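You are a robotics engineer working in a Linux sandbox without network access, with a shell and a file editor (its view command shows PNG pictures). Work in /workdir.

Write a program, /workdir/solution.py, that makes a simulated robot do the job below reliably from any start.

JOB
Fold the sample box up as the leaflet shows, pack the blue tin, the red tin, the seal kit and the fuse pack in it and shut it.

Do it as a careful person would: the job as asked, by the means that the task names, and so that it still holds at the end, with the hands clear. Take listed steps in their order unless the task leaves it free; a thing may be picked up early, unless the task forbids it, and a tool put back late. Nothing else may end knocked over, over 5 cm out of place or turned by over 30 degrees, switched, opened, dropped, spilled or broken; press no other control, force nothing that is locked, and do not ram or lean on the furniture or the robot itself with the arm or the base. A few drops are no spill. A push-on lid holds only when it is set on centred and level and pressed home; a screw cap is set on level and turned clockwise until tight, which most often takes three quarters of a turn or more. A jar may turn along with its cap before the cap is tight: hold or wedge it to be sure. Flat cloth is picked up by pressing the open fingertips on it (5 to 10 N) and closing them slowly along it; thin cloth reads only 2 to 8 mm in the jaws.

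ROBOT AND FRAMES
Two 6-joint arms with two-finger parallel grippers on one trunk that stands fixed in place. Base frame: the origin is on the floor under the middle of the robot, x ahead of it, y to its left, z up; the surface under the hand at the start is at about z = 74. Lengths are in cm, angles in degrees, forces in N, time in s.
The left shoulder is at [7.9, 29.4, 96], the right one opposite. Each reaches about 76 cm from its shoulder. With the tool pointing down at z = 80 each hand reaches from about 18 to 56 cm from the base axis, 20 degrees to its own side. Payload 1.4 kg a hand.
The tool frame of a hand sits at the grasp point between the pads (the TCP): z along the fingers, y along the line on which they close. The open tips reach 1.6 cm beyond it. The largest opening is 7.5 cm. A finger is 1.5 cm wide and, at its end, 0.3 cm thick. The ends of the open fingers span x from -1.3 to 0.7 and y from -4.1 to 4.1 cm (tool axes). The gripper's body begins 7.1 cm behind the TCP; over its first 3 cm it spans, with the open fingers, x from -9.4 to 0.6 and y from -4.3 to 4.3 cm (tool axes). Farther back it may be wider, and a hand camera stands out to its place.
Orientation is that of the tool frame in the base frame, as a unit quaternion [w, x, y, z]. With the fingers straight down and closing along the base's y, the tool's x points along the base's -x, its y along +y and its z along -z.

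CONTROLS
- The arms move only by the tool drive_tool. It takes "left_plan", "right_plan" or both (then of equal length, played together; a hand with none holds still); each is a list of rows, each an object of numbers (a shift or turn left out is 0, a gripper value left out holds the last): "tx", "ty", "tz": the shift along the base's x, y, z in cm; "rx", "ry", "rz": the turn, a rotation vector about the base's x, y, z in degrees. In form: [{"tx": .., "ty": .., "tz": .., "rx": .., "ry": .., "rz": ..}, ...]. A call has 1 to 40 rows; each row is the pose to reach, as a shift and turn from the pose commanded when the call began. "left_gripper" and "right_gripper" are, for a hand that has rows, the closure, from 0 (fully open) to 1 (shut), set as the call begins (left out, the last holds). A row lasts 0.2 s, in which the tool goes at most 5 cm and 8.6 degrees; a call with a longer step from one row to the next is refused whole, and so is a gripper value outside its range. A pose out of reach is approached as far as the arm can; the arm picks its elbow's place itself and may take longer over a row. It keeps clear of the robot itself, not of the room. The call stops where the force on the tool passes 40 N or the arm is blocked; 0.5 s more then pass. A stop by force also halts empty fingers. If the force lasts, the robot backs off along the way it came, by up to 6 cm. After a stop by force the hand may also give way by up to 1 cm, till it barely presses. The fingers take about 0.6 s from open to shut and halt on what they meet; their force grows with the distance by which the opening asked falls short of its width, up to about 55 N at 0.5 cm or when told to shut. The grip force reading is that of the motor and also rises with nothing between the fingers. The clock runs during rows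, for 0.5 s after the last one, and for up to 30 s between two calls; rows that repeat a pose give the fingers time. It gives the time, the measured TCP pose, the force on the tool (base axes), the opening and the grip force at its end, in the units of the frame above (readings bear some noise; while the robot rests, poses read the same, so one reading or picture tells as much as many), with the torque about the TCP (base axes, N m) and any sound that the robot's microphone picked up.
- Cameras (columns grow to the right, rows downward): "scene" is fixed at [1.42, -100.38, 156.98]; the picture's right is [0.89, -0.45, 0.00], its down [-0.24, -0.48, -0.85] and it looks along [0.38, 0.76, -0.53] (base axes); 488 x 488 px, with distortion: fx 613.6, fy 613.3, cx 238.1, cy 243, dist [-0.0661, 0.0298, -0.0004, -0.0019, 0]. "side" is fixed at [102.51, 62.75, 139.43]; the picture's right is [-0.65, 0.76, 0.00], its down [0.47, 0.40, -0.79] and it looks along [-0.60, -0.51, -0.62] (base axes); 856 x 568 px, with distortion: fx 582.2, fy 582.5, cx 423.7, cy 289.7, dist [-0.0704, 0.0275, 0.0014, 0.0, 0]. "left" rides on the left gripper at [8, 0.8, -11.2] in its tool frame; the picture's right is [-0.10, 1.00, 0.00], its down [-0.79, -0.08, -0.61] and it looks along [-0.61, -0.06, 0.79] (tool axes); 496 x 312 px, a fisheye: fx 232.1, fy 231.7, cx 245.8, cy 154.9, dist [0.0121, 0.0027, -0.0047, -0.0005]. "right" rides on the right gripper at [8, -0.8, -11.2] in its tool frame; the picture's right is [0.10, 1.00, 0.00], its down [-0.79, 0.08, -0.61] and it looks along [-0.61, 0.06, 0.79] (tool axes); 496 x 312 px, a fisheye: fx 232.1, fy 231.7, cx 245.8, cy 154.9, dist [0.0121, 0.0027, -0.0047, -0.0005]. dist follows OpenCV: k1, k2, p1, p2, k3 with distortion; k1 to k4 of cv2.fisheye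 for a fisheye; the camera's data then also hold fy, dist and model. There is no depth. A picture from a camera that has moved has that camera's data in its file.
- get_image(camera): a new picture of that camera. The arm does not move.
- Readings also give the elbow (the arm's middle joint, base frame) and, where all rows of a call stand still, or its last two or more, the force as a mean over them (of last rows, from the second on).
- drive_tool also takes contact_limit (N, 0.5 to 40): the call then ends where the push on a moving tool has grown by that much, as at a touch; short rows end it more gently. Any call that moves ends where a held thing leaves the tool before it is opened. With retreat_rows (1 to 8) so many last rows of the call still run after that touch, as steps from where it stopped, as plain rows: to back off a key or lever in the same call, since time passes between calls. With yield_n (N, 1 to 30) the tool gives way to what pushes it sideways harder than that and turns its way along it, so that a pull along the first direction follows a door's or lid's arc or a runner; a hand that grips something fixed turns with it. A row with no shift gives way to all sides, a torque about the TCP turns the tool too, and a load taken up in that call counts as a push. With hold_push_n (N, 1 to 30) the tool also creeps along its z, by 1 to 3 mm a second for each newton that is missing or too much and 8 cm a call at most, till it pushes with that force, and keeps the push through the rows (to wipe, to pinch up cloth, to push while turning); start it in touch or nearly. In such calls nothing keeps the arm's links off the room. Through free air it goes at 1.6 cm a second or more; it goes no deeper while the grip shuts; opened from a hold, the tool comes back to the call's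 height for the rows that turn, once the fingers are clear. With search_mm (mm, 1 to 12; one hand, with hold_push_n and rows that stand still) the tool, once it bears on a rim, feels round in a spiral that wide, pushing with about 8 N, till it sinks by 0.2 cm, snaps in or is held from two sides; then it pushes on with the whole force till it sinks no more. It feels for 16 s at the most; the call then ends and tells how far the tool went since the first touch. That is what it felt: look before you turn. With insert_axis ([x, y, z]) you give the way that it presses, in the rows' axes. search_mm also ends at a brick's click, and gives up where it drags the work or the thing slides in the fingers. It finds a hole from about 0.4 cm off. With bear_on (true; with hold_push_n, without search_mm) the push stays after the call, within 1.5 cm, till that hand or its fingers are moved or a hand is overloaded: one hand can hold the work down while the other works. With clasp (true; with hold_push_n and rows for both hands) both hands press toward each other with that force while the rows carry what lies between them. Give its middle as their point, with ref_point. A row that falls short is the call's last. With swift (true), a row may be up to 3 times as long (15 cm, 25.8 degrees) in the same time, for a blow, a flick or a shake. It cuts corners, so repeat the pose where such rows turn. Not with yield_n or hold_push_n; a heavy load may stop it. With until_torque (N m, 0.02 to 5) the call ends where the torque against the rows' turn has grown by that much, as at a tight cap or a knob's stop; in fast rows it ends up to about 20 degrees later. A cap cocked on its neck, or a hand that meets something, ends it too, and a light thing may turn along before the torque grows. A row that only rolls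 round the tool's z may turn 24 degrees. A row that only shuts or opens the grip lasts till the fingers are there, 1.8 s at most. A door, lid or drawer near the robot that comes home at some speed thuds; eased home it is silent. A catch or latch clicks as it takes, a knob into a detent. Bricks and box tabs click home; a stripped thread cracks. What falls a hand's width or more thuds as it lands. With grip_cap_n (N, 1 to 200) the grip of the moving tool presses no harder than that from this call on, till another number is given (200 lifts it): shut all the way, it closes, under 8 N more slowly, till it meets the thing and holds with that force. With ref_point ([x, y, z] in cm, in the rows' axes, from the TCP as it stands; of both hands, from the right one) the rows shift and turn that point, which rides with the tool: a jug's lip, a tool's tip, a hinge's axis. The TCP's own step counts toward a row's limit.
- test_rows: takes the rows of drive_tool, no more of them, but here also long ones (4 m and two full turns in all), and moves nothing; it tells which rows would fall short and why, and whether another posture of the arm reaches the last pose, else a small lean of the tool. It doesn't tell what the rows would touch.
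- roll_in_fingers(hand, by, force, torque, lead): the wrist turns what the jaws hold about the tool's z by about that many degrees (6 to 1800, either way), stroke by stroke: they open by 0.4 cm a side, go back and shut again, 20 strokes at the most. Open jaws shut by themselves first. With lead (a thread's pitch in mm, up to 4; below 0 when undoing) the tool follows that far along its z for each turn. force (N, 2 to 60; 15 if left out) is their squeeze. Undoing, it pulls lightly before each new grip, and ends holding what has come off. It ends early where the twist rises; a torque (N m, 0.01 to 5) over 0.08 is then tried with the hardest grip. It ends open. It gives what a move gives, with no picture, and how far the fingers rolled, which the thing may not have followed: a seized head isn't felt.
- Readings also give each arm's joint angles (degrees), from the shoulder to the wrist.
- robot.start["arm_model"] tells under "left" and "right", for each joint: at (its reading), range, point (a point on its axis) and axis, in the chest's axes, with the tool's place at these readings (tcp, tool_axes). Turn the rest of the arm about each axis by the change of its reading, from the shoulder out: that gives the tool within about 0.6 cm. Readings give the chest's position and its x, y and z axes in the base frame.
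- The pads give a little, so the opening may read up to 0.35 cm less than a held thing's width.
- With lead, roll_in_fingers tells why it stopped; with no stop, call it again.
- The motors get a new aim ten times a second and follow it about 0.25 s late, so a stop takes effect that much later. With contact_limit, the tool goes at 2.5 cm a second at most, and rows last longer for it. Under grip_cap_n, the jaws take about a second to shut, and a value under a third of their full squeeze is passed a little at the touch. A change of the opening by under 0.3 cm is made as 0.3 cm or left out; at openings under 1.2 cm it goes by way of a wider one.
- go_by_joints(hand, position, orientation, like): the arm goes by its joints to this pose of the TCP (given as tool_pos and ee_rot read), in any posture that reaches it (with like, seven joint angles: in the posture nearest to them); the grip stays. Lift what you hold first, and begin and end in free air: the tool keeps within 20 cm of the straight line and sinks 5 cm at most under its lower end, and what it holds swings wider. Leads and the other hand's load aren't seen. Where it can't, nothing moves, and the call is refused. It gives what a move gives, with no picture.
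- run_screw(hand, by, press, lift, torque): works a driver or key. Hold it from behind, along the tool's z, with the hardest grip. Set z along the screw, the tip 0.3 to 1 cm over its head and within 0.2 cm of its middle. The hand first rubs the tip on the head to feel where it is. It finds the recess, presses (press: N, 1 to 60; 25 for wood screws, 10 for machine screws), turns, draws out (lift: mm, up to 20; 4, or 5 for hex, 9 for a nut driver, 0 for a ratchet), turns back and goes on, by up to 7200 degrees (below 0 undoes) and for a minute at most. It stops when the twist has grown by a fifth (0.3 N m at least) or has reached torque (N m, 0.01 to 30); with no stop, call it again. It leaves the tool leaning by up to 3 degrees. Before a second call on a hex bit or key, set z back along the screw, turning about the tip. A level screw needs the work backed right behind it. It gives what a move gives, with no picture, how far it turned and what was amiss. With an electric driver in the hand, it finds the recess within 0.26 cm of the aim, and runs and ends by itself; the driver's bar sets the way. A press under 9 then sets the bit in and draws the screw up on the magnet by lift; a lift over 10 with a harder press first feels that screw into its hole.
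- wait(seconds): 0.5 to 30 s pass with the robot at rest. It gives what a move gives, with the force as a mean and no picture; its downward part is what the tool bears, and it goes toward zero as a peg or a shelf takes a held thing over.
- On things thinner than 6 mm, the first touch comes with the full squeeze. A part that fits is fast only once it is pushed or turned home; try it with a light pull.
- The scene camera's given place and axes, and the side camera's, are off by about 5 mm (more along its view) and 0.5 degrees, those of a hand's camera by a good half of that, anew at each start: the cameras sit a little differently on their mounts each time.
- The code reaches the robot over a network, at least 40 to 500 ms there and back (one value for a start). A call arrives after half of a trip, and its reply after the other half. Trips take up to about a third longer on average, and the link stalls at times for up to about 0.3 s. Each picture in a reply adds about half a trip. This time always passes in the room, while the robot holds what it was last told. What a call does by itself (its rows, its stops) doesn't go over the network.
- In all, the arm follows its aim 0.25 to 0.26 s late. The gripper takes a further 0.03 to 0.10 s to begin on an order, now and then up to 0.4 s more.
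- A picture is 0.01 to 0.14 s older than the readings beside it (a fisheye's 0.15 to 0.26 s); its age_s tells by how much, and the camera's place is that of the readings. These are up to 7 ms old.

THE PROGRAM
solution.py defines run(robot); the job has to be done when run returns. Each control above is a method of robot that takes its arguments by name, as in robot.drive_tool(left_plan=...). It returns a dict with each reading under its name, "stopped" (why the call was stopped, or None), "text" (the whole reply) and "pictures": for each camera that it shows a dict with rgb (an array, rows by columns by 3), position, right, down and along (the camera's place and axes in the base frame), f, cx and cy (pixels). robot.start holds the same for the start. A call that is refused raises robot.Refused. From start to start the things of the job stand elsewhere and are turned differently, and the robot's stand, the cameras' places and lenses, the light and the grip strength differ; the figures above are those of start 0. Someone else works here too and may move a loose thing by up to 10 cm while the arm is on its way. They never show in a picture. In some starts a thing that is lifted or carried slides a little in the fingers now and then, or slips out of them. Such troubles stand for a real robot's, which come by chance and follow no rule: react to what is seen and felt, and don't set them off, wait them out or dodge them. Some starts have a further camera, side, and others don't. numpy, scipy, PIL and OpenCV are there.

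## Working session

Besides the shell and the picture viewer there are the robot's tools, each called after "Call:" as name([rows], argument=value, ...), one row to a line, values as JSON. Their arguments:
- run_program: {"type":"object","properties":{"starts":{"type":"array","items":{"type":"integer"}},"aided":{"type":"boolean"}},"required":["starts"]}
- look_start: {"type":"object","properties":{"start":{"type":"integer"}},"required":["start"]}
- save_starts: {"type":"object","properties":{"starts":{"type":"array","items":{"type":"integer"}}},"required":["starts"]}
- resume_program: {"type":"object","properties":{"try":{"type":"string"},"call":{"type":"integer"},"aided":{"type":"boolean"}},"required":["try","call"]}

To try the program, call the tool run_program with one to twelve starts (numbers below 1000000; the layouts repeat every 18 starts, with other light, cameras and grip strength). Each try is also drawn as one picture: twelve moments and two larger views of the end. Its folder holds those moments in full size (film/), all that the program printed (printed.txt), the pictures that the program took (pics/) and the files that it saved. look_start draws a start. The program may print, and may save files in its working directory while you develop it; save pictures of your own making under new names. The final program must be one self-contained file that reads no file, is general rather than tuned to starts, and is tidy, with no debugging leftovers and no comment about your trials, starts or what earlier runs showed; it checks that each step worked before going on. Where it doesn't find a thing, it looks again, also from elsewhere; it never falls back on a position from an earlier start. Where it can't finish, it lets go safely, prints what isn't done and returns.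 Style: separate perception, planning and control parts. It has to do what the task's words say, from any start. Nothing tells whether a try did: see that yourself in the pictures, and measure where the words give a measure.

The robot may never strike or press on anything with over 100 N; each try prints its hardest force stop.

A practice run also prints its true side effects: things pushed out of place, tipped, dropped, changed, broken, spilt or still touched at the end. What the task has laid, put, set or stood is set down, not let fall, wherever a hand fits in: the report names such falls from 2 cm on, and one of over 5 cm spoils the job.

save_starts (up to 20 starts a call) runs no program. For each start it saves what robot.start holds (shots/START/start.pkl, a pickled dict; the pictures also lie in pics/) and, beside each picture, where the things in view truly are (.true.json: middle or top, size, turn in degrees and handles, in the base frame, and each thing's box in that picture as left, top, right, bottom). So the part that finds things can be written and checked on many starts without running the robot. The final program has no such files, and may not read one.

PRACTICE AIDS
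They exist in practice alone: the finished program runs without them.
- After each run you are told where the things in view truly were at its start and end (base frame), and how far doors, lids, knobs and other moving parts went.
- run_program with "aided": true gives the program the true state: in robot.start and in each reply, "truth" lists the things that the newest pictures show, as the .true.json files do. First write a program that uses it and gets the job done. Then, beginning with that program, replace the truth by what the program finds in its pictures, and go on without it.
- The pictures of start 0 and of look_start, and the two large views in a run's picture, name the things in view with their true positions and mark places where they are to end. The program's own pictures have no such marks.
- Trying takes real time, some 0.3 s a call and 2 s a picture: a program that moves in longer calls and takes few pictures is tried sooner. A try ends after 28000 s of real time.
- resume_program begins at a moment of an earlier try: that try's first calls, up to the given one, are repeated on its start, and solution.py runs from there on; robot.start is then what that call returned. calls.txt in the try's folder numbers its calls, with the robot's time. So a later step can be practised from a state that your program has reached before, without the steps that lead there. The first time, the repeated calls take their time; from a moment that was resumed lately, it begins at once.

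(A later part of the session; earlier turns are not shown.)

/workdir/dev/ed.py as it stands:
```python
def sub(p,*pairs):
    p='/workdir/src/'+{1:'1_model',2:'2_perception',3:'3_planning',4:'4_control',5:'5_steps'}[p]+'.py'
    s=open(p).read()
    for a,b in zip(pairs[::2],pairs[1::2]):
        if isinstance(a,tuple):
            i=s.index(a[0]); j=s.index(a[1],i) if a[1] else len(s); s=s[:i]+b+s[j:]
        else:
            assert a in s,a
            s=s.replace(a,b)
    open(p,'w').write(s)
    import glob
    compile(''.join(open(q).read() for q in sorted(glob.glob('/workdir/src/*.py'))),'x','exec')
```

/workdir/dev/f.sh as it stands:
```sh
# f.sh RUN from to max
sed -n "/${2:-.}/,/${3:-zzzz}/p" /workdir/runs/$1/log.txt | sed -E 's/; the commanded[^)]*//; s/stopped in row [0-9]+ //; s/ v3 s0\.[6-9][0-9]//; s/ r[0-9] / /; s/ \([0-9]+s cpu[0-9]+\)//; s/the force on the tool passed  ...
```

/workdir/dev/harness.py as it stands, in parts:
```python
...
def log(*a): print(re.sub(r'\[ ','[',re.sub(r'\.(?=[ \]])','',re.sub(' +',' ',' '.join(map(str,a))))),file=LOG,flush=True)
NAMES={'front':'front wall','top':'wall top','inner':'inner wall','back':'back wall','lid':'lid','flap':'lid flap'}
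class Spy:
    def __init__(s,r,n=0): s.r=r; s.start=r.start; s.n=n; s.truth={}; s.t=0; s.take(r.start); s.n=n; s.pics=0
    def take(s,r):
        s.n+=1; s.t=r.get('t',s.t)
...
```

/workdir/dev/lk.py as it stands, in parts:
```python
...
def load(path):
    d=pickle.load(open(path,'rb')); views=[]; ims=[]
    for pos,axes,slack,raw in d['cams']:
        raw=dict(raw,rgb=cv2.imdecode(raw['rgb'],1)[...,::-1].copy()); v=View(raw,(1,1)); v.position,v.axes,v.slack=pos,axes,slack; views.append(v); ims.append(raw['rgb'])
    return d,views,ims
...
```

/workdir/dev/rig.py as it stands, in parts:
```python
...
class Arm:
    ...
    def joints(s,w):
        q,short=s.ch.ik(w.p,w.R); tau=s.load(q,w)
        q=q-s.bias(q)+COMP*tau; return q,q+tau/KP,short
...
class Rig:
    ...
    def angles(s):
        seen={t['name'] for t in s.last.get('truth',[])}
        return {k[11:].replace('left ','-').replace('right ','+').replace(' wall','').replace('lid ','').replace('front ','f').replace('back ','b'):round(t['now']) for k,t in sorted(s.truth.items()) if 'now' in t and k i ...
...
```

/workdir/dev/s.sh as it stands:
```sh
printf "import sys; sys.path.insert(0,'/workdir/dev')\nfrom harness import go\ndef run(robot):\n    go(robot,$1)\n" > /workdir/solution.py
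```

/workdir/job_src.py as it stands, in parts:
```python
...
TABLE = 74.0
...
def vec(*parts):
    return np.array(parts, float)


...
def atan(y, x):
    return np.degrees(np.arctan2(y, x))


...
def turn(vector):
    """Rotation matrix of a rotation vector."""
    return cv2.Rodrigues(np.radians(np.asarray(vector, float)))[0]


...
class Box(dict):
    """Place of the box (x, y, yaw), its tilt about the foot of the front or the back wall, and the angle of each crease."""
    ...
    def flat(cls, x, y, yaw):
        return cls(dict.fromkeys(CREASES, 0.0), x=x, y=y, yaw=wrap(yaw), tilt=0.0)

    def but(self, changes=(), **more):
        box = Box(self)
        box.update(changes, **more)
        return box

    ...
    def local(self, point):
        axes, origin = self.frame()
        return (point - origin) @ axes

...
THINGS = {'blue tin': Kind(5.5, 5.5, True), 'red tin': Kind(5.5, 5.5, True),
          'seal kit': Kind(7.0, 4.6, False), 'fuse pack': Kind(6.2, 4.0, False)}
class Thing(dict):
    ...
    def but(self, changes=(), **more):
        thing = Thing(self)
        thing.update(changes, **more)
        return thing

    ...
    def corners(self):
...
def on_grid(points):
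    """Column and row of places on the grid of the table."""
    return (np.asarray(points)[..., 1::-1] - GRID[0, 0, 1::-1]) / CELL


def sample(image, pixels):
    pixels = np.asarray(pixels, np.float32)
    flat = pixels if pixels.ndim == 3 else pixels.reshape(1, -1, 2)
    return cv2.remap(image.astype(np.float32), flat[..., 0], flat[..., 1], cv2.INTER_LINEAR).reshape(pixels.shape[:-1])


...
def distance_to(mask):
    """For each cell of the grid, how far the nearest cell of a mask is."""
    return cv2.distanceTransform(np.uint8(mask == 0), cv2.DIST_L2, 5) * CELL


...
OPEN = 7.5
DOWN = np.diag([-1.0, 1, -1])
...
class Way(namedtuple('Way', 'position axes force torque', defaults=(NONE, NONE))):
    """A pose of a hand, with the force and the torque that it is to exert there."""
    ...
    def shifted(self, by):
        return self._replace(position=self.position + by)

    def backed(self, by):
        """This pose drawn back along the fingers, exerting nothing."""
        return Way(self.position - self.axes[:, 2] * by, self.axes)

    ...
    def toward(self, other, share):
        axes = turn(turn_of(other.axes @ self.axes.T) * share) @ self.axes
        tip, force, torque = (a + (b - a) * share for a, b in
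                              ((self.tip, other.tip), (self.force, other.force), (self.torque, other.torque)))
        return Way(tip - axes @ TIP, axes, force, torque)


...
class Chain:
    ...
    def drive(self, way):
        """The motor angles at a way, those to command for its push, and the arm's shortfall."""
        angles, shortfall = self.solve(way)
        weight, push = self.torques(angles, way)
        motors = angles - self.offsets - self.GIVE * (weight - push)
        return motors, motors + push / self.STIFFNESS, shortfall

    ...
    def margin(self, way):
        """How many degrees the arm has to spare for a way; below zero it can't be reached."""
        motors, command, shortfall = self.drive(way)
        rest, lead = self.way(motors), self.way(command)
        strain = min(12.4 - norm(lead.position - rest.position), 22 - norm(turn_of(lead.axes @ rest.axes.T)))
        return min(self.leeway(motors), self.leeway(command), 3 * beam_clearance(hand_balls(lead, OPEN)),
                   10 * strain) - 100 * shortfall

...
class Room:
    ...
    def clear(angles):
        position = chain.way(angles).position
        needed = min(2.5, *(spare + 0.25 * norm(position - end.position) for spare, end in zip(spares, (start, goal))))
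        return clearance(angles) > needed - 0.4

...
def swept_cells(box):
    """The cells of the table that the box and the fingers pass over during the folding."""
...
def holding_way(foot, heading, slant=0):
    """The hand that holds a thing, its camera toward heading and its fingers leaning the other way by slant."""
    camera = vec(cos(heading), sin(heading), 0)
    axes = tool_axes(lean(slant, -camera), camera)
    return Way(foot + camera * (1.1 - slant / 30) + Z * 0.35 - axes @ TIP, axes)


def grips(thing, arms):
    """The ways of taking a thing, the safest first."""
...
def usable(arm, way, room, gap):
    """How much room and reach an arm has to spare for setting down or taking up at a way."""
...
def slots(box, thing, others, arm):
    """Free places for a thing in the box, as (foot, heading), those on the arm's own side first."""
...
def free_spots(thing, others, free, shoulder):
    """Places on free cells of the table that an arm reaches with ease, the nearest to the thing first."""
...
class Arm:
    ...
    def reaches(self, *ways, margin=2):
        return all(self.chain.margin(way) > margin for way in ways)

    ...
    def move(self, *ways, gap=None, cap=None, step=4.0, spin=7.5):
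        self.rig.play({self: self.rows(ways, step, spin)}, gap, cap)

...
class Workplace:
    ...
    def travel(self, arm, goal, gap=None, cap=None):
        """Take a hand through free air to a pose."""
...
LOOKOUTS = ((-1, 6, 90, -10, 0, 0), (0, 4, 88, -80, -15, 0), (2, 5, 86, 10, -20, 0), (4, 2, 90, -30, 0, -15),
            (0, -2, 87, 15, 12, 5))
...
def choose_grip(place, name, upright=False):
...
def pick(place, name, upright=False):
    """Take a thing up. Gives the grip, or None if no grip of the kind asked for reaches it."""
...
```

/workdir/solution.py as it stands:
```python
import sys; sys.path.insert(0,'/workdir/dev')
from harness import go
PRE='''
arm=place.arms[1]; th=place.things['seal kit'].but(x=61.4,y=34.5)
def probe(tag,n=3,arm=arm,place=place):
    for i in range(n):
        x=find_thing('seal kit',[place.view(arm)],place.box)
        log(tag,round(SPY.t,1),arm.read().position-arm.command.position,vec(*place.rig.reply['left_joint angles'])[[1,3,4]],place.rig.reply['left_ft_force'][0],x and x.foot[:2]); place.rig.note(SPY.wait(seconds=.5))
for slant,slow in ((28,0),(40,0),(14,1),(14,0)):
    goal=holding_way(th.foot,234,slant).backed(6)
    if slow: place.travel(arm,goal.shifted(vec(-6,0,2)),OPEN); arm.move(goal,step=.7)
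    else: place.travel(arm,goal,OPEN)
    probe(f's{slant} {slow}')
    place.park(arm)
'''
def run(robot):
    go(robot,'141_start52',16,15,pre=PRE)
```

```bash
cd /workdir; mkdir -p /tmp/w; cat > /tmp/q.py <<'E'
import sys,pickle,glob,os
os.chdir('/tmp/w')
sys.path.insert(0,'/workdir/dev')
from harness import *
place,n,truth=pickle.load(open('/workdir/runs/141_start52/ck16.pkl','rb'))
ch=place.arms[0].chain
sh=ch.joints[0]; print(sh)
for d in range(36,72,3):
    foot=vec(sh[0]+d,sh[1],TABLE)
    print(d,[ (s,round(ch.drive(holding_way(foot,180,s))[0][2]),round(ch.drive(holding_way(foot,180,s).backed(6))[0][2]),round(ch.margin(holding_way(foot,180,s)))) for s in (0,14,28,40,46,51)])
for arm in place.arms:
  for f,h in slots(place.box,place.things['blue tin'],[],arm): print(arm.hand,f,round(h),arm.chain.drive(holding_way(f,h))[0], arm.chain.drive(holding_way(f,h).shifted(Z*7))[0][2])
E
python3 /tmp/q.py; grep -h "pick" runs/139_*/log.txt runs/141_*/log.txt | awk '{print $NF,$(NF-1)}' | sort | awk '{print $2}' | sort | uniq -c
```

```text
[  6.  -30.   91.9]
36 [(0, 98, 94, 49), (14, 115, 116, 42), (28, 131, 135, 37), (40, 143, 151, 32), (46, 149, 158, 26), (51, 152, 163, 23)]
39 [(0, 87, 84, 46), (14, 107, 107, 51), (28, 123, 128, 46), (40, 136, 144, 39), (46, 141, 151, 34), (51, 145, 156, 30)]
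42 [(0, 76, 72, 40), (14, 97, 98, 60), (28, 115, 120, 55), (40, 128, 136, 47), (46, 134, 144, 41), (51, 138, 149, 37)]
45 [(0, 61, 56, 33), (14, 87, 88, 59), (28, 106, 112, 64), (40, 120, 129, 55), (46, 126, 136, 49), (51, 130, 142, 45)]
48 [(0, 41, 32, 23), (14, 75, 77, 54), (28, 97, 103, 73), (40, 112, 121, 63), (46, 118, 129, 57), (51, 122, 134, 51)]
51 [(0, 13, 13, -141), (14, 61, 63, 47), (28, 86, 94, 68), (40, 103, 113, 72), (46, 109, 121, 66), (51, 114, 127, 56)]
54 [(0, 13, 13, -440), (14, 40, 45, 28), (28, 75, 83, 62), (40, 93, 104, 68), (46, 100, 112, 70), (51, 105, 118, 61)]
57 [(0, 13, 13, -740), (14, 13, 13, -156), (28, 60, 71, 48), (40, 82, 94, 63), (46, 90, 103, 65), (51, 95, 110, 65)]
60 [(0, 13, 13, -1039), (14, 13, 13, -455), (28, 39, 55, 27), (40, 69, 84, 57), (46, 78, 94, 59), (51, 85, 101, 60)]
63 [(0, 13, 13, -1338), (14, 13, 13, -755), (28, 13, 29, -168), (40, 52, 71, 40), (46, 65, 83, 53), (51, 72, 91, 55)]
66 [(0, 13, 13, -1638), (14, 13, 13, -1054), (28, 13, 13, -468), (40, 17, 56, 5), (46, 46, 70, 34), (51, 57, 79, 45)]
69 [(0, 13, 13, -1937), (14, 13, 13, -1353), (28, 13, 13, -767), (40, 13, 30, -296), (46, 13, 54, -83), (51, 33, 66, 21)]
right [43.  -8.3 74.3] -86 [ 34.3  51.8  80.2  45.9  88.1 -59. ] 74.97409649252164
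right [34.4 -8.8 74.3] -86 [ 41.1  39.  104.7  34.3  88.1 -52.2] 99.97270841697822
right [42.4  0.3 74.3] 94 [ 35.2  52.6  78.5  46.7  88.1 121.8] 73.2376851377789
right [33.9 -0.3 74.3] 94 [ 42.1  39.8 103.1  35.   88.1 128.7] 98.4536480332312
left [42.4  0.3 74.3] 94 [ 43.3  62.5  57.5  54.5  89.6 -46.7] 50.20333348930969
left [33.9 -0.3 74.3] 94 [ 51.4  49.4  83.4  41.8  89.6 -38.6] 78.28231826264089
left [43.  -8.3 74.3] -86 [ 44.   64.3  53.9  56.3  89.6 134. ] 45.92810684645735
left [34.4 -8.8 74.3] -86 [ 52.   50.7  80.8  43.1  89.6 142. ] 75.59784055311158
     89 0,
      3 14,
      3 28,
      3 40,
      1 46,
      7 kit
      1 pack
     14 tin
```

```bash
cd /workdir; cat > /tmp/q.py <<'E'
import sys,pickle,glob,os
os.chdir('/tmp/w')
sys.path.insert(0,'/workdir/dev')
from harness import *
for r in sorted(glob.glob('/workdir/runs/139_*')+glob.glob('/workdir/runs/141_*')):
    place,n,truth=pickle.load(open(r+'/ck1.pkl','rb'))
    box=place.box; out=[]
    for arm in place.arms:
      q=[]
      for x, y, z, yaw, roll, pitch in LOOKOUTS:
        axes = turn(vec(roll * arm.side, pitch, 0)) @ turn(Z * yaw * arm.side) @ DOWN
        wanted = Way(vec(min(box['x'], 42) + x, box['y'] + 6 * box.mirror + y * arm.side, z), axes)
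        ways = [wanted.toward(Way(vec(38, 18 * arm.side, 87), axes), share) for share in np.linspace(0, 1, 12)]
        w=next((way for way in ways if arm.reaches(way, margin=6)), ways[-1])
        q.append(round(arm.chain.drive(w)[0][2]))
      out.append(q)
    print(r[-11:],out,[l.split('misfit')[1].strip() for l in open(r+'/log.txt') if 'misfit' in l])
E
python3 /tmp/q.py
```

```text
139_start37 [[101, 110, 111, 96, 76], [74, 85, 94, 60, 64]] ['0.79 [5, 5]']
139_start38 [[65, 79, 77, 58, 58], [46, 64, 67, 23, 63]] ['0.60 [5, 5]']
139_start41 [[53, 34, 34, 33, 64], [80, 91, 82, 79, 61]] ['0.90 [5, 5]']
139_start42 [[73, 86, 87, 65, 58], [68, 81, 83, 58, 65]] ['0.80 [5, 5]']
139_start43 [[44, 57, 62, 28, 52], [70, 83, 79, 65, 56]] ['0.75 [5, 5]']
139_start48 [[75, 88, 82, 72, 51], [45, 47, 55, 36, 67]] ['0.94 [5, 5]']
141_start39 [[76, 87, 97, 63, 61], [103, 113, 113, 98, 79]] ['0.51 [5, 5]']
141_start40 [[70, 83, 81, 64, 61], [50, 67, 71, 31, 57]] ['0.63 [5, 5]']
141_start44 [[85, 96, 97, 79, 60], [70, 83, 88, 59, 67]] ['0.61 [5, 5]']
141_start45 [[53, 61, 75, 32, 66], [103, 112, 108, 100, 83]] ['0.87 [5, 5]']
141_start46 [[40, 34, 36, 32, 65], [84, 95, 86, 83, 61]] ['1.14 [5, 5]']
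141_start47 [[51, 68, 69, 35, 64], [62, 77, 76, 54, 63]] ['0.67 [5, 5]']
141_start49 [[89, 99, 101, 82, 60], [77, 88, 93, 66, 60]] ['0.77 [5, 5]']
141_start50 [[97, 107, 105, 93, 72], [64, 77, 86, 46, 65]] ['0.71 [5, 5]']
141_start51 [[52, 55, 61, 23, 61], [71, 84, 79, 66, 67]] ['0.57 [5, 5]']
141_start52 [[82, 93, 88, 78, 56], [43, 55, 64, 45, 52]] ['0.90 [5, 5]']
141_start53 [[46, 56, 68, 46, 63], [91, 102, 97, 89, 67]] ['0.63 [5, 5]']
141_start66 [[75, 88, 82, 72, 51], [54, 46, 55, 36, 67]] ['0.87 [5, 5]']
```

```bash
cd /workdir; cat > /tmp/e.py <<'E'
import sys; sys.path.insert(0,'/workdir/dev')
from ed import sub
sub(3,'''    WEIGHTS = 9.81 * vec(0, 1.47, 0.98, 0.47, 0.4, 0.7)
''','''    WEIGHTS = 9.81 * vec(0, 1.47, 0.98, 0.47, 0.4, 0.7)
    BENT = 45
''','''    def balls(self, angles, gap, load=0):
''','''    def stretch(self, *ways):
        """By how many degrees the elbow is too straight at these ways for the arm to hold steady."""
        return max(0, *(self.BENT - self.drive(way)[0][2] for way in ways))

    def balls(self, angles, gap, load=0):
''','''    stops += [angles for angles, shortfall in map(chain.solve, vias) if not shortfall and clear(angles)][:100]
''','''    least = min(chain.BENT, stops[0][2], stops[1][2]) - 10
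    stops += [angles for angles, shortfall in map(chain.solve, vias) if not shortfall and angles[2] > least and clear(angles)][:100]
''','(reach > 25) & (reach < 47)','(reach > 25) & (reach < 45.5)')
sub(5,'''        place.travel(arm, next((way for way in ways if arm.reaches(way, margin=6)), ways[-1]), OPEN)
''','''        easy = (way for way in ways if arm.reaches(way, margin=6) and not arm.chain.stretch(way))
        place.travel(arm, next(easy, ways[-1]), OPEN)
''',('def choose_grip','def pick('),'''def choose_grip(place, name, upright=False):
    thing = place.things[name]
    arm = max(place.arms, key=lambda arm: arm.side * thing['y'])
    room, best, least = place.room(arm, without=name), None, np.inf
    for cost, grip in grips(thing, arm):
        if cost > (0 if upright else least):
            break
        way = holding_way(thing.foot, grip.heading, grip.slant)
        spare, stretch = usable(arm, way, room, grip.gap), arm.chain.stretch(way, way.backed(6))
        cost += 3 * max(0, 4 - spare) + 1.5 * stretch
        if spare > 0.5 and cost < least and not (upright and stretch > 9):
            best, least = grip, cost
    return best


''','''        place.travel(arm, holding_way(before.foot, grip.heading, grip.slant).backed(6), OPEN, 14)
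''','''        planned = holding_way(before.foot, grip.heading, grip.slant)
        place.travel(arm, planned.backed(6), OPEN, 14)
''','''        if not arm.reaches(way):
            continue
        arm.move(way.backed(3), way, gap''','''        if not arm.reaches(way) or arm.chain.stretch(way) > arm.chain.stretch(planned) + 8:
            continue
        arm.move(way.backed(3), way, gap''')
sub(3,'def grips(thing, arms):','def grips(thing, arm):','for arm in arms for slant in','for slant in')
E
python3 /tmp/e.py
cat > /tmp/q.py <<'E'
import sys,pickle,glob,os
os.chdir('/tmp/w')
sys.path.insert(0,'/workdir/dev')
from harness import *
for r in sorted(glob.glob('/workdir/runs/139_*')+glob.glob('/workdir/runs/141_*')):
    place,n,truth=pickle.load(open(r+'/ck2.pkl','rb'))
    swept = swept_cells(place.box); out=[]
    for name, thing in list(place.things.items()):
        inway=sample(distance_to(swept), on_grid(thing.corners())).min() < 2
        grip=choose_grip(place,name)
        s=f'{name[:4]}{np.int32(thing.foot[:2])} s{grip and grip.slant} q{grip and round(grip.arm.chain.drive(holding_way(thing.foot,grip.heading,grip.slant))[0][2])}'
        if inway:
            arm=grip.arm; shoulder=arm.chain.joints[0]; room=place.room(arm,without=name)
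            others = [other for other in place.things.values() if other is not thing]
            for foot in free_spots(thing, others, place.top & (swept == 0), shoulder):
                heading = grip.heading + atan(*(foot - shoulder)[1::-1]) - atan(*(thing.foot - shoulder)[1::-1])
                if usable(arm, holding_way(foot, heading, grip.slant), room, OPEN) > 1.5: break
            else: foot=None
            s+=f'->{None if foot is None else np.int32(foot[:2])}'
            if foot is not None: place.things[name]=thing.but(x=foot[0],y=foot[1],yaw=thing['yaw']+heading-grip.heading)
        out.append(s)
    print(r[-2:],*out,sep=' | ')
E
python3 /tmp/q.py
```

```text
37 | blue[ 38 -40] s0 q117 | red [ 27 -44] s0 q131 | seal[54 20] s0 q46->[50 40] | fuse[34 30] s0 q121->[34 42]
38 | blue[ 42 -36] s0 q109 | red [ 51 -50] s0 q58 | seal[70 22] s46 q52 | fuse[45 37] s0 q87->[46 40]
41 | blue[ 54 -21] s0 q63->[ 50 -30] | red [ 27 -35] s0 q146 | seal[63 45] s40 q45 | fuse[39 50] s0 q93
42 | blue[ 48 -34] s0 q78 | red [ 40 -42] s0 q111 | seal[56 25] s28 q87->[46 48] | fuse[43 35] s0 q108->[34 42]
43 | blue[ 61 -25] s28 q54 | red [ 33 -24] s0 q135->[ 34 -36] | seal[59 38] s14 q41 | fuse[45 36] s0 q84->[46 40]
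48 | blue[ 72 -29] s46 q46 | red [ 38 -40] s0 q118 | seal[51 19] s0 q66->[42 44] | fuse[53 38] s0 q52
39 | blue[ 50 -27] s0 q82->[ 50 -30] | red [ 23 -25] s0 q153->[ 32 -36] | seal[45 41] s0 q98 | fuse[32 53] s0 q101
40 | blue[ 55 -26] s0 q59->[ 50 -38] | red [ 28 -38] s0 q136 | seal[49 27] s0 q70 | fuse[28 36] s0 q134
44 | blue[ 41 -40] s0 q110 | red [ 25 -40] s0 q140 | seal[55 25] s14 q64->[50 40] | fuse[24 33] s0 q150
45 | blue[ 59 -18] s28 q59 | red [ 28 -32] s0 q141->[ 32 -36] | seal[49 43] s0 q65 | fuse[28 48] s0 q126
46 | blue[ 39 -37] s0 q117 | red [ 51 -23] s0 q84->[ 50 -30] | seal[36 56] s0 q88 | fuse[27 46] s0 q133
47 | blue[ 53 -41] s0 q58 | red [ 42 -42] s0 q105 | seal[54 41] s0 q68 | fuse[39 38] s0 q109->[42 42]
49 | blue[ 61 -35] s28 q49 | red [ 30 -37] s0 q137 | seal[31 38] s0 q128->[32 42] | fuse[42 34] s0 q108->[46 40]
50 | blue[ 32 -45] s0 q125 | red [ 52 -43] s0 q67 | seal[47 16] s0 q74->[40 44] | fuse[51 37] s0 q78
51 | blue[ 69 -16] s46 q57 | red [ 44 -26] s0 q103->[ 46 -30] | seal[47 52] s0 q59 | fuse[31 45] s0 q118
52 | blue[ 42 -42] s0 q95 | red [ 45 -52] s0 q76 | seal[60 34] s28 q60 | fuse[27 24] s0 q138->[28 42]
53 | blue[ 31 -30] s0 q142->[ 32 -36] | red [ 44 -20] s0 q98->[ 46 -30] | seal[47 47] s0 q61 | fuse[31 47] s0 q115
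66 | blue[ 72 -29] s46 q44 | red [ 38 -40] s0 q118 | seal[51 19] s0 q67->[42 44] | fuse[53 38] s0 q52
```

```bash
cd /workdir; sh dev/f.sh 141_start46 "ck14" zzz 40 200; ls runs/141_start46/pics | tail -8; ls runs/141_start46 runs/141_start46/film | head -60
```

```text
== ck14 n589 t841 bend the flap (38.6,-4.7,3) f90 t81 i98 back 28 lid 7 flap 56 fs 89 ffe 90 fbe 82 fw 90 ns 89 nfe 90 nbe 83 nw 89
 close True blue tin [39.9 -37.1] e[0.4 1.7] 0
 pick blue tin ('right', 75, 0, 5.38)
 look 600 v1 s0.68 e(0.4,0.6,0) at(38.6,-4.7,3)
 set blue tin [42.7 -8.8] e[0.3 -0 ] 0
 close True blue tin [42.6 -9.4] e[0.4 0.6] 0
== ck15 n609 t875 pack the blue tin (38.6,-4.7,3) f90 t81 i98 back 28 lid 7 flap 56 fs 89 ffe 90 fbe 82 fw 90 ns 89 nfe 90 nbe 83 nw 89
 close True red tin [50 -29.7] e[0.4 1.2] 0
 pick red tin ('right', 81, 0, 5.41)
 set red tin [34.2 -9.1] e[0.5 -0.1] 0
 close True red tin [34.3 -9.4] e[0.4 0.2] 0
== ck16 n629 t910 pack the red tin (38.6,-4.7,3) f90 t81 i98 back 28 lid 7 flap 56 fs 89 ffe 90 fbe 82 fw 90 ns 89 nfe 90 nbe 83 nw 89
 close True seal kit [36.9 56.4] e[-0.5 0.2] 0
 pick seal kit ('left', 165, 0, 4.49)
 set seal kit [42.5 -0.8] e[0.1 0.2] 0
 close True seal kit [42.6 -1.1] e[0 0.5] 0
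== ck17 n648 t946 pack the seal kit (38.6,-4.7,3) f90 t81 i98 back 28 lid 7 flap 56 fs 89 ffe 90 fbe 82 fw 90 ns 89 nfe 90 nbe 83 nw 89
 close True fuse pack [27.6 46.8] e[-0.4 0.1] 0
 pick fuse pack ('left', 126, 0, 3.93)
 set fuse pack [33.9 -0.7] e[0.2 0.1] 2
 close True fuse pack [33.7 -1.2] e[0.4 0.6] 2
== ck18 n668 t982 pack the fuse pack (38.6,-4.7,3) f90 t81 i98 back 28 lid 7 flap 56 fs 89 ffe 90 fbe 82 fw 90 ns 89 nfe 90 nbe 83 nw 89
 look 673 e(0.8,1.8,0) at(38.6,-4.7,3) back 19/28 lid 17/7
 look 686 v4 s0.64 e(0.8,1.3,1) at(38.6,-4.7,3) back 38/28 lid 34/32
== ck19 n686 t1009 crease the lid (38.6,-4.7,3) f90 t81 i98 back 28 lid 32 flap 56 fs 89 ffe 90 fbe 85 fw 90 ns 89 nfe 90 nbe 85 nw 88
 look 711 e(0.2,0.8,0) at(38.6,-5.7,4) back 86/89 lid 91/88
== ck20 n715 t1062 shut the lid (38.6,-5.7,4) f90 t81 i98 back 89 lid 88 flap 92 fs 89 ffe 90 fbe 90 fw 90 ns 89 nfe 90 nbe 90 nw 88
722_side.json
722_side.png
745_right.json
745_right.png
746_left.json
746_left.png
747_scene.json
747_scene.png
runs/141_start46:
calls.txt
ck1.pkl
ck10.pkl
ck11.pkl
ck12.pkl
ck13.pkl
ck14.pkl
ck15.pkl
ck16.pkl
ck17.pkl
ck18.pkl
ck19.pkl
ck2.pkl
ck20.pkl
ck3.pkl
ck4.pkl
ck5.pkl
ck6.pkl
ck7.pkl
ck8.pkl
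ck9.pkl
film
film.png
job_src.py
log.txt
looks
pics
printed.txt
solution.py

runs/141_start46/film:
00_0s.png
01_50s.png
02_131s.png
03_192s.png
04_328s.png
05_425s.png
06_520s.png
07_594s.png
08_753s.png
09_830s.png
10_1009s.png
11_1062s.png
```

```bash
cd /workdir; sh dev/s.sh "'141_start46',19,19,retry=4,trace=['tuck_flap']"
```

```text
(no output)
```

Call:
resume_program(try="141_start46", call=686, aided=true)

```text
start 46: the program ran to its end; ended at 1062 s after 29 calls; force stops 0; side effects: none; picture: runs/147_start46/film.png
truly, at the start (base frame, cm): sample box middle [41.3, 8.3, 74.1], turned -13.0 degrees; blue tin middle [40.3, -35.4, 74.9], turned -154.0 degrees; sample box inside top [41.3, 8.4, 74.3], turned -13.0 degrees; red tin middle [51.5, -21.9, 74.9], turned 151.0 degrees; seal kit middle [36.4, 56.6, 74.9], turned 165.0 degrees; fuse pack middle [27.2, 46.9, 74.9], turned -54.0 degrees; sample box left back ear middle [32.1, 22.3, 74.1], turned to 0.0 degrees (shut 90.0, open 0.0); sample box left lid wing middle [35.7, 33.2, 74.1], turned to 0.0 degrees (shut 90.0, open 0.0); sample box left side middle [29.5, 11.0, 74.1], turned to 0.0 degrees (shut 90.0, open 0.0); sample box back wall middle [43.9, 19.6, 74.1], turned to -0.0 degrees (shut 90.0, open 0.0); sample box left front ear middle [26.8, -0.4, 74.1], turned to -0.0 degrees (shut 90.0, open 0.0); sample box inner wall middle [37.4, -8.4, 74.1], turned to 0.0 degrees (shut 90.0, open 0.0); sample box wall top middle [38.0, -5.8, 74.1], turned to -0.0 degrees (shut 90.0, open 0.0); sample box lid middle [46.4, 30.4, 74.1], turned to 0.0 degrees (shut 90.0, open 0.0); sample box front wall middle [38.7, -3.1, 74.1], turned to -0.0 degrees (shut 90.0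, open 0.0); sample box right back ear middle [55.7, 16.8, 74.1], turned to 0.0 degrees (shut 90.0, open 0.0)
truly, at the end (base frame, cm): sample box middle [38.5, -5.7, 74.1], turned 4.0 degrees; blue tin middle [43.0, -9.7, 75.2], turned 45.0 degrees; sample box wall top middle [39.1, -14.5, 79.1], turned to 88.4 degrees (shut 90.0, open 0.0); sample box front wall middle [39.1, -14.9, 76.6], turned to 89.5 degrees (shut 90.0, open 0.0); sample box inner wall middle [39.1, -14.2, 76.7], turned to 91.8 degrees (shut 90.0, open 0.0); sample box lid flap middle [39.1, -13.8, 76.7], turned to 87.4 degrees (shut 90.0, open 0.0); sample box left side middle [28.9, -6.3, 76.6], turned to 89.3 degrees (shut 90.0, open 0.0); sample box left lid wing middle [29.3, -6.0, 77.0], turned to 88.5 degrees (shut 90.0, open 0.0); sample box lid middle [38.5, -5.2, 78.9], turned to 91.6 degrees (shut 90.0, open 0.0); sample box back wall middle [38.0, 3.5, 76.6], turned to 89.5 degrees (shut 90.0, open 0.0); sample box right lid wing middle [47.7, -4.9, 77.0], turned to 89.5 degrees (shut 90.0, open 0.0); sample box right side middle [48.2, -5.1, 76.6], turned to 89.3 degrees (shut 90.0, open 0.0); sample box right back ear middle [44.9, 3.6, 76.6], turned to 89.7 degrees (shut 90.0, open 0.0)
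truly, parts that move: sample box left back ear turns from 90 (shut) to 0 (open) degrees: 0 at the start, -54.2 to 160.4 on the way, 89.6 at the end; sample box left lid wing turns from 90 (shut) to 0 (open) degrees: 0 at the start, 0 to 154.1 on the way, 88.5 at the end; sample box left side turns from 90 (shut) to 0 (open) degrees: 0 at the start, 0 to 153.5 on the way, 89.3 at the end; sample box back wall turns from 90 (shut) to 0 (open) degrees: -0 at the start, -3.3 to 90.6 on the way, 89.5 at the end; sample box left front ear turns from 90 (shut) to 0 (open) degrees: -0 at the start, -54.2 to 160.8 on the way, 89.6 at the end; sample box inner wall turns from 90 (shut) to 0 (open) degrees: 0 at the start, 0 to 108.3 on the way, 91.8 at the end; sample box wall top turns from 90 (shut) to 0 (open) degrees: -0 at the start, -0.2 to 98.2 on the way, 88.4 at the end; sample box lid turns from 90 (shut) to 0 (open) degrees: 0 at the start, -1.4 to 91.6 on the way, 91.6 at the end
```

```bash
cd /workdir; sh dev/f.sh 147_start46 . zzz 40 160
```

```text
 688 r [-0.8 -11.2 2.7] d[0.1 -0.3 0.2] F[0 1 -3] g0.00 back 28 lid 32 flap 56
 691 l [-0.4 18 5 ] d[0.2 0.2 -0.2] F[-5 -2 2] g7.49 back 40 lid 32 flap 56
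 692 l [-0.9 6.7 5.1] d[-0.3 0.5 -0.6] F[2 -3 -3] g7.49 back 90 lid 66 flap 56
 693 r [-0.7 -6.5 14.4] d[-0 -0.2 -0.1] F[-4 -2 0] g4.55 back 90 lid 67 flap 56
 694 r [-0.7 -8.2 10.6] d[0 -0 -0.2] F[-2 0 -1] g4.55 back 90 lid 67 flap 56
 695 l [-0.2 12 6.1] d[0.3 -0 0.2] F[1 1 -3] g7.49 back 90 lid 68 flap 56
 696 l [-0.4 12.1 5.9] d[0.1 0 0 ] F[1 1 0] g0.00 back 90 lid 68 flap 56
 697 l [-0.5 8.9 3.8] d[-0 0.1 -0.1] F[3 -2 -2] g0.00 back 90 lid 67 flap 58
 698 r [-0.8 -7.4 10 ] d[-0.1 -0.1 -0.4] F[-2 0 -2] g4.59 back 90 lid 68 flap 73
 699 r [-1 -6.3 9.8] d[-0.1 0.2 -0.1] F[1 2 -1] g4.59 back 90 lid 67 flap 95
 700 r [-1 -5.2 9.7] d[-0.1 0.6 0.3] F[1 3 -2] g4.59 back 89 lid 68 flap 114
 701 r [-0.8 -4.8 8.8] d[0 1.2 0.7] F[-1 2 -3] g4.59 back 88 lid 70 flap 120
 702 r [-0.8 -5 7.5] d[0.1 1.4 1.1] F[-4 1 -1] g4.59 back 88 lid 74 flap 121
 703 r [-0.8 -5.8 5.8] d[0.1 0.7 -0.3] F[6 4 -1] g4.62 back 89 lid 84 flap 113
 704 r [-0.7 -6.3 5.9] d[0.1 0.5 0.8] F[2 2 -17] g4.79 back 91 lid 86 flap 107
 705 r [-0.5 -6.7 5.2] d[0.4 0.1 0 ] F[1 -1 -14] g4.55 back 90 lid 91 flap 88
 706 l [-0.4 16.9 8.2] d[-0.2 -0 -0.2] F[2 2 1] g0.00 back 90 lid 91 flap 88
 707 r [-1 -6 9.3] d[-0.1 -0.1 -0.3] F[6 2 1] g4.55 back 90 lid 92 flap 87
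 708 r [-1 -14.3 11.9] d[0 -0 -0.1] F[2 -1 -1] g4.55 back 90 lid 92 flap 87
 look 711 e(0.4,0.8,1) at(38.5,-5.7,4) back 91/90 lid 102/92
== ck20 n715 t1062 shut the lid (38.5,-5.7,4) f90 t88 i92 back 90 lid 92 flap 87 fs 89 ffe 90 fbe 90 fw 90 ns 89 nfe 90 nbe 90 nw 88
```

View /workdir/runs/141_start46/film/11_1062s.png

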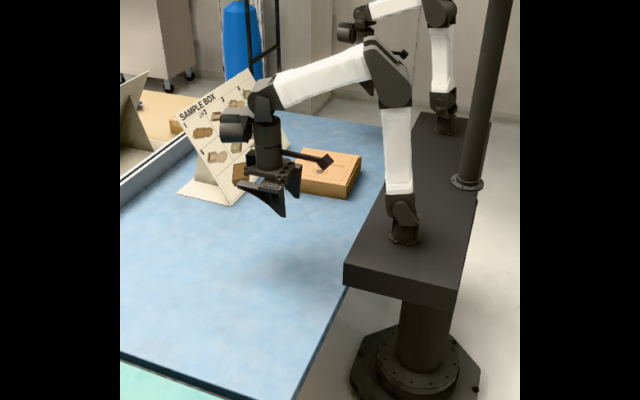

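```bash
cd /workdir; for r in runs/139_* runs/141_*; do echo $r $(grep -A3 "== ck18" $r/log.txt | grep -v "ck18" | sed -E 's/ v[0-9] s0\.[0-9]+//; s/at\([^)]*\)//; s/crease the lid.*//' | tr '\n' ' ') $(grep -A9 "== ck19" $r/log.txt | grep "look" | tail -1| sed -E 's/ v[0-9] s0\.[0-9]+//; s/at\([^)]*\)//'); done | cut -c6-220; sh dev/s.sh "'141_start44',19,19,retry=4,trace=['tuck_flap']"
```

```text
139_start37 look 637 e(1.5,0.2,1) back 30/31 lid 10/8 look 649 e(1.5,0.0,1) back 40/31 lid 33/31 == ck19 n649 t998 (31s cpu1) look 675 e(1.4,0.6,1) back 90/88 lid 98/95
139_start38 look 622 e(0.7,0.5,0) back 32/32 lid 7/7 look 634 e(0.5,0.4,0) back 40/32 lid 32/32 == ck19 n634 t1124 (34s cpu1) look 660 e(0.7,0.5,0) back 88/88 lid 98/95
139_start41 look 682 e(0.4,0.1,1) back 24/28 lid 11/8 look 694 e(0.4,-0.0,1) back 35/28 lid 37/32 == ck19 n694 t1028 (30s cpu1) look 719 e(0.0,0.1,0) back 88/88 lid 99/95
139_start42 look 696 e(0.8,0.5,1) back 29/30 lid 9/9 look 708 e(1.0,1.2,1) back 38/30 lid 34/32 == ck19 n708 t1055 (33s cpu1) look 734 e(0.6,0.6,1) back 86/88 lid 99/95
139_start43 look 692 e(1.5,0.6,1) back 28/30 lid 11/9 look 705 e(1.2,0.5,1) back 37/30 lid 35/31 == ck19 n705 t1163 (36s cpu2) look 731 e(1.2,0.7,1) back 91/88 lid 95/95
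139_start48
141_start39 look 634 e(0.8,0.4,-0) back 28/32 lid 12/7 look 646 e(0.8,0.3,-0) back 36/32 lid 36/31 == ck19 n646 t1009 (30s cpu1) look 672 e(0.5,0.3,0) back 93/88 lid 94/95
141_start40 look 603 e(0.4,0.2,-0) back 29/30 lid 8/7 look 615 e(0.4,0.2,-0) back 37/30 lid 35/31 == ck19 n615 t990 (30s cpu1) look 641 e(0.4,0.5,-1) back 95/88 lid 97/95
141_start44 look 630 e(0.2,0.5,0) back 29/32 lid 9/6 look 643 e(0.2,0.4,1) back 38/32 lid 35/32 == ck19 n643 t1034 (36s cpu4) look 668 e(-0.0,0.6,1) back 91/88 lid 97/95
141_start45 look 617 e(-1.0,0.7,-0) back 26/29 lid 11/8 look 629 e(-1.2,0.5,-0) back 40/29 lid 31/31 == ck19 n629 t1085 (33s cpu1) look 655 e(-0.9,0.8,1) back 91/88 lid 97/95
141_start46 look 673 e(0.8,1.8,0) back 19/28 lid 17/7 look 686 e(0.8,1.3,1) back 38/28 lid 34/32 == ck19 n686 t1009 (34s cpu2) look 711 e(0.2,0.8,0) back 86/89 lid 91/88
141_start47 look 608 e(-0.3,-0.5,-0) back 28/31 lid 12/8 look 620 e(-0.6,-0.5,-1) back 38/31 lid 34/31 == ck19 n620 t1022 (31s cpu1) look 646 e(-0.5,-0.2,0) back 87/88 lid 99/95
141_start49 look 671 e(1.3,-0.3,0) back 24/29 lid 13/7 look 683 e(1.0,-0.4,0) back 40/29 lid 33/31 == ck19 n683 t997 (29s cpu1) look 709 e(0.9,-0.1,0) back 85/88 lid 103/95
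141_start50 look 599 e(-0.2,-0.6,-0) back 30/32 lid 11/9 look 611 e(-0.4,-0.7,-1) back 39/32 lid 33/32 == ck19 n611 t1148 (33s cpu1) look 637 e(-0.4,-0.6,-1) back 86/88 lid 100/95
141_start51 look 627 e(-0.3,0.7,0) back 29/32 lid 9/6 look 639 e(-0.3,0.1,1) back 38/32 lid 35/32 == ck19 n639 t1132 (32s cpu1) look 665 e(-0.5,0.9,0) back 87/88 lid 98/95
141_start52
141_start53 look 631 e(1.0,0.6,1) back 28/30 lid 10/8 look 644 e(0.7,0.3,0) back 37/30 lid 36/32 == ck19 n644 t1138 (33s cpu2) look 670 e(0.5,0.5,0) back 92/88 lid 87/95
141_start66 look 639 e(0.9,0.4,1) back 31/33 lid 10/8 look 651 e(0.6,0.1,1) back 41/33 lid 31/32 == ck19 n651 t1178 (31s cpu1) look 677 e(0.9,0.6,1) back 88/88 lid 101/95
```

Call:
resume_program(try="141_start44", call=643, aided=true)

```text
start 44: the program ran to its end; ended at 1091 s after 29 calls; force stops 0; side effects: none; picture: runs/148_start44/film.png
truly, at the start (base frame, cm): sample box middle [36.0, -8.8, 74.1], turned -2.0 degrees; blue tin middle [41.6, -39.4, 74.9], turned -21.0 degrees; sample box inside top [36.0, -8.6, 74.3], turned -2.0 degrees; red tin middle [25.1, -39.5, 74.9], turned -125.0 degrees; seal kit middle [55.2, 25.8, 74.9], turned -145.0 degrees; fuse pack middle [23.4, 33.8, 74.9], turned 161.0 degrees; sample box lid middle [36.8, 13.9, 74.1], turned to 0.0 degrees (shut 90.0, open 0.0); sample box back wall middle [36.4, 2.8, 74.1], turned to -0.0 degrees (shut 90.0, open 0.0); sample box left lid wing middle [25.7, 14.6, 74.1], turned to 0.0 degrees (shut 90.0, open 0.0); sample box left back ear middle [24.3, 3.1, 74.1], turned to 0.0 degrees (shut 90.0, open 0.0); sample box lid flap middle [37.1, 24.5, 74.1], turned to 0.0 degrees (shut 90.0, open 0.0); sample box right lid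 wing middle [47.9, 13.9, 74.1], turned to 0.0 degrees (shut 90.0, open 0.0); sample box right back ear middle [48.5, 2.4, 74.1], turned to 0.0 degrees (shut 90.0, open 0.0); sample box left side middle [23.9, -8.4, 74.1], turned to 0.0 degrees (shut 90.0, open 0.0); sample box wall top middle [35.6, -23.2, 74.1], turned to -0.0 degrees (shut 90.0, open 0.0); sample box inner wall middle [35.5, -26.0, 74.1], turned to 0.0 degrees (shut 90.0, open 0.0)
truly, at the end (base frame, cm): sample box wall top middle [38.4, -14.3, 79.1], turned to 83.1 degrees (shut 90.0, open 0.0); sample box front wall middle [38.4, -14.7, 76.6], turned to 89.5 degrees (shut 90.0, open 0.0); sample box inner wall middle [38.4, -14.0, 76.7], turned to 96.0 degrees (shut 90.0, open 0.0); sample box lid flap middle [38.4, -13.5, 76.4], turned to 85.1 degrees (shut 90.0, open 0.0); sample box left side middle [28.3, -6.0, 76.6], turned to 89.6 degrees (shut 90.0, open 0.0); sample box left lid wing middle [28.7, -5.5, 76.8], turned to 87.9 degrees (shut 90.0, open 0.0); sample box lid middle [38.0, -4.8, 78.7], turned to 94.6 degrees (shut 90.0, open 0.0); sample box left back ear middle [30.7, 3.0, 76.6], turned to 89.5 degrees (shut 90.0, open 0.0); sample box back wall middle [37.5, 3.8, 76.6], turned to 87.6 degrees (shut 90.0, open 0.0); sample box right side middle [47.6, -5.0, 76.6], turned to 89.6 degrees (shut 90.0, open 0.0)
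truly, parts that move: sample box lid turns from 90 (shut) to 0 (open) degrees: 0 at the start, -1.4 to 94.6 on the way, 94.6 at the end; sample box back wall turns from 90 (shut) to 0 (open) degrees: -0 at the start, -2.1 to 90.5 on the way, 87.6 at the end; sample box left lid wing turns from 90 (shut) to 0 (open) degrees: 0 at the start, 0 to 150.5 on the way, 87.9 at the end; sample box left back ear turns from 90 (shut) to 0 (open) degrees: 0 at the start, -48.6 to 161.6 on the way, 89.5 at the end; sample box lid flap turns from 90 (shut) to 0 (open) degrees: 0 at the start, -24.3 to 114 on the way, 85.1 at the end; sample box right lid wing turns from 90 (shut) to 0 (open) degrees: 0 at the start, 0 to 158.2 on the way, 90.8 at the end; sample box right back ear turns from 90 (shut) to 0 (open) degrees: 0 at the start, -40.1 to 158.2 on the way, 89.5 at the end; sample box left side turns from 90 (shut) to 0 (open) degrees: 0 at the start, 0 to 151.8 on the way, 89.6 at the end
```

```bash
cd /workdir; sh dev/f.sh 148_start44 . zzz 40 160; python3 - <<'E'
import pickle,sys,os
os.chdir('/tmp/w'); sys.path.insert(0,'/workdir/dev')
from harness import *
for r in ('141_start46','141_start44'):
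  for ck in (19,20):
    p,n,t=pickle.load(open(f'/workdir/runs/{r}/ck{ck}.pkl','rb'))
    b=t['sample box']; B=Box.flat(*b['centre'][:2],b['yaw'])
    print(r,ck,[(k,B.local(vec(*t[k]['centre'])).round(2).tolist(),t[k]['n']) for k in THINGS])
E
```

```text
 645 r [-0.1 -10.5 2.8] d[0.3 -0.5 0.3] F[3 0 -2] g0.00 back 32 lid 32 flap 56
 648 l [0.1 18.4 5.2] d[0 -0.1 -0 ] F[-2 0 0] g7.50 back 41 lid 32 flap 56
 649 l [0 6.9 5.2] d[-0.1 0.5 -0.5] F[3 -4 -1] g7.50 back 90 lid 61 flap 56
 650 r [-0.1 -6.3 14.4] d[0.1 -0.4 -0.2] F[7 3 2] g4.56 back 90 lid 62 flap 56
 651 r [-0.1 -8 10.6] d[0.2 -0.3 -0.2] F[3 0 0] g4.56 back 90 lid 67 flap 56
 652 l [0.3 12.4 6.1] d[0.2 -0 0.2] F[1 0 -2] g7.50 back 90 lid 67 flap 56
 653 l [0 12.5 6 ] d[-0.1 0 0.1] F[3 -1 0] g0.00 back 90 lid 67 flap 56
 654 l [0 8.9 4 ] d[-0 -0.2 0.1] F[2 -1 -1] g0.00 back 90 lid 67 flap 56
 655 r [-0.2 -7.6 9.9] d[0 -0.3 -0.4] F[-5 0 0] g4.57 back 90 lid 69 flap 68
 656 r [-0.3 -6.6 9.8] d[-0 0 -0.1] F[0 3 -1] g4.57 back 90 lid 67 flap 88
 657 r [-0.2 -5.3 9.7] d[-0 0.5 0.3] F[1 4 -3] g4.57 back 90 lid 67 flap 109
 658 r [-0.2 -5.4 8.6] d[-0 0.7 0.6] F[-1 2 -2] g4.57 back 90 lid 71 flap 114
 659 r [-0.2 -5.7 7.3] d[-0 0.8 0.8] F[-4 3 -1] g4.57 back 90 lid 77 flap 114
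 660 r [-0.2 -6.3 6 ] d[-0 0.4 -0.2] F[-1 2 -1] g4.57 back 89 lid 84 flap 95
 661 r [-0.1 -6.3 4.8] d[0.1 0.6 -0.3] F[3 1 -12] g4.56 back 88 lid 95 flap 85
 662 r [-0.1 -6.3 4.8] d[0.1 0.6 -0.3] F[3 1 -13] g4.56 back 88 lid 95 flap 85
 663 l [0 16.9 8 ] d[-0.2 -0.1 -0.4] F[0 1 2] g0.00 back 88 lid 95 flap 85
 664 r [0 -5.9 9.4] d[0.2 -0.3 -0.2] F[-4 -2 1] g4.56 back 88 lid 95 flap 85
 665 r [-0 -14.3 12.1] d[0.3 -0.4 0.1] F[-4 0 2] g4.56 back 88 lid 95 flap 85
 look 668 e(0.0,0.7,1) at(38.0,-5.5,3) back 90/88 lid 98/95
== ck20 n672 t1091 shut the lid (38.0,-5.5,3) f90 t83 i96 back 88 lid 95 flap 85 fs 90 ffe 90 fbe 90 fw 91 ns 90 nfe 90 nbe 90 nw 88
141_start46 19 [('blue tin', [4.18, -4.32, 1.2], 686), ('red tin', [-4.13, -4.29, 1.2], 686), ('seal kit', [4.21, 3.89, 1.2], 686), ('fuse pack', [-4.28, 4.33, 1.2], 686)]
141_start46 20 [('blue tin', [4.21, -4.3, 1.2], 715), ('red tin', [-4.2, -4.22, 1.2], 710), ('seal kit', [4.28, 3.91, 1.2], 708), ('fuse pack', [-4.2, 4.4, 1.2], 708)]
141_start44 19 [('blue tin', [4.47, -4.44, 1.2], 643), ('red tin', [-3.93, -4.3, 1.2], 643), ('seal kit', [4.52, 4.17, 1.2], 643), ('fuse pack', [-4.18, 4.32, 1.2], 643)]
141_start44 20 [('blue tin', [4.48, -4.34, 1.2], 667), ('red tin', [-4.03, -4.2, 1.2], 667), ('seal kit', [4.53, 4.27, 1.2], 667), ('fuse pack', [-4.18, 4.32, 1.2], 667)]
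```

```bash
cd /workdir; python3 - <<'E'
import pickle,sys,os,glob
os.chdir('/tmp/w'); sys.path.insert(0,'/workdir/dev')
from harness import *
A=[]
for r in sorted(glob.glob('/workdir/runs/139_*')+glob.glob('/workdir/runs/141_*')):
    if not os.path.exists(r+'/ck18.pkl'): continue
    p,n,t=pickle.load(open(f'{r}/ck18.pkl','rb'))
    b=t['sample box']; B=Box.flat(*b['centre'][:2],b['yaw'])
    a=[B.local(vec(*t[k]['centre']))[:2] for k in THINGS]; A.append(np.ravel(a))
    print(r[-2:],np.ravel(a))
A=np.array(A); print(np.abs(A).mean(0),np.abs(A).std(0).round(2).tolist())
E
```

```text
37 [ 4.6 -4.  -4.  -4.2  4.3  3.8 -4.1  4.4]
38 [ 4.2 -3.8 -4.2 -3.9  4.6  4.3 -4.1  4.7]
41 [ 4.4 -4.4 -4.2 -4.   4.4  4.3 -4.2  5.1]
42 [ 4.4 -3.7 -4.1 -3.8  4.5  4.6 -4.3  4.8]
43 [ 4.3 -4.3 -4.3 -4.3  4.4  3.9 -4.2  4.6]
39 [ 4.2 -3.9 -4.1 -3.9  4.3  4.1 -4.1  4.4]
40 [ 4.5  5.4 -4.2  5.2  4.4 -2.8 -4.3 -3.8]
44 [ 4.5 -4.4 -3.9 -4.3  4.5  4.2 -4.2  4.3]
45 [ 4.3 -3.8 -4.1 -4.1  4.5  4.1 -4.1  4.4]
46 [ 4.2 -4.3 -4.1 -4.3  4.2  3.9 -4.3  4.3]
47 [ 4.3 -4.2 -4.1 -4.1  4.4  4.3 -4.3  4.6]
49 [ 4.2 -3.9 -4.1 -4.   4.7  4.2 -3.8  5. ]
50 [ 4.3 -4.1 -4.2 -3.7  4.6  4.2 -4.1  4.5]
51 [ 4.5 -4.4 -4.  -4.2  4.4  3.9 -4.1  4.3]
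53 [ 4.5 -4.3 -4.  -4.1  4.4  4.5 -4.3  4.6]
66 [ 4.4 -4.4 -4.1 -4.6  4.4  4.2 -4.3  4.4]
[4.4 4.2 4.1 4.2 4.4 4.1 4.2 4.5] [0.12, 0.38, 0.09, 0.35, 0.13, 0.38, 0.12, 0.3]
```

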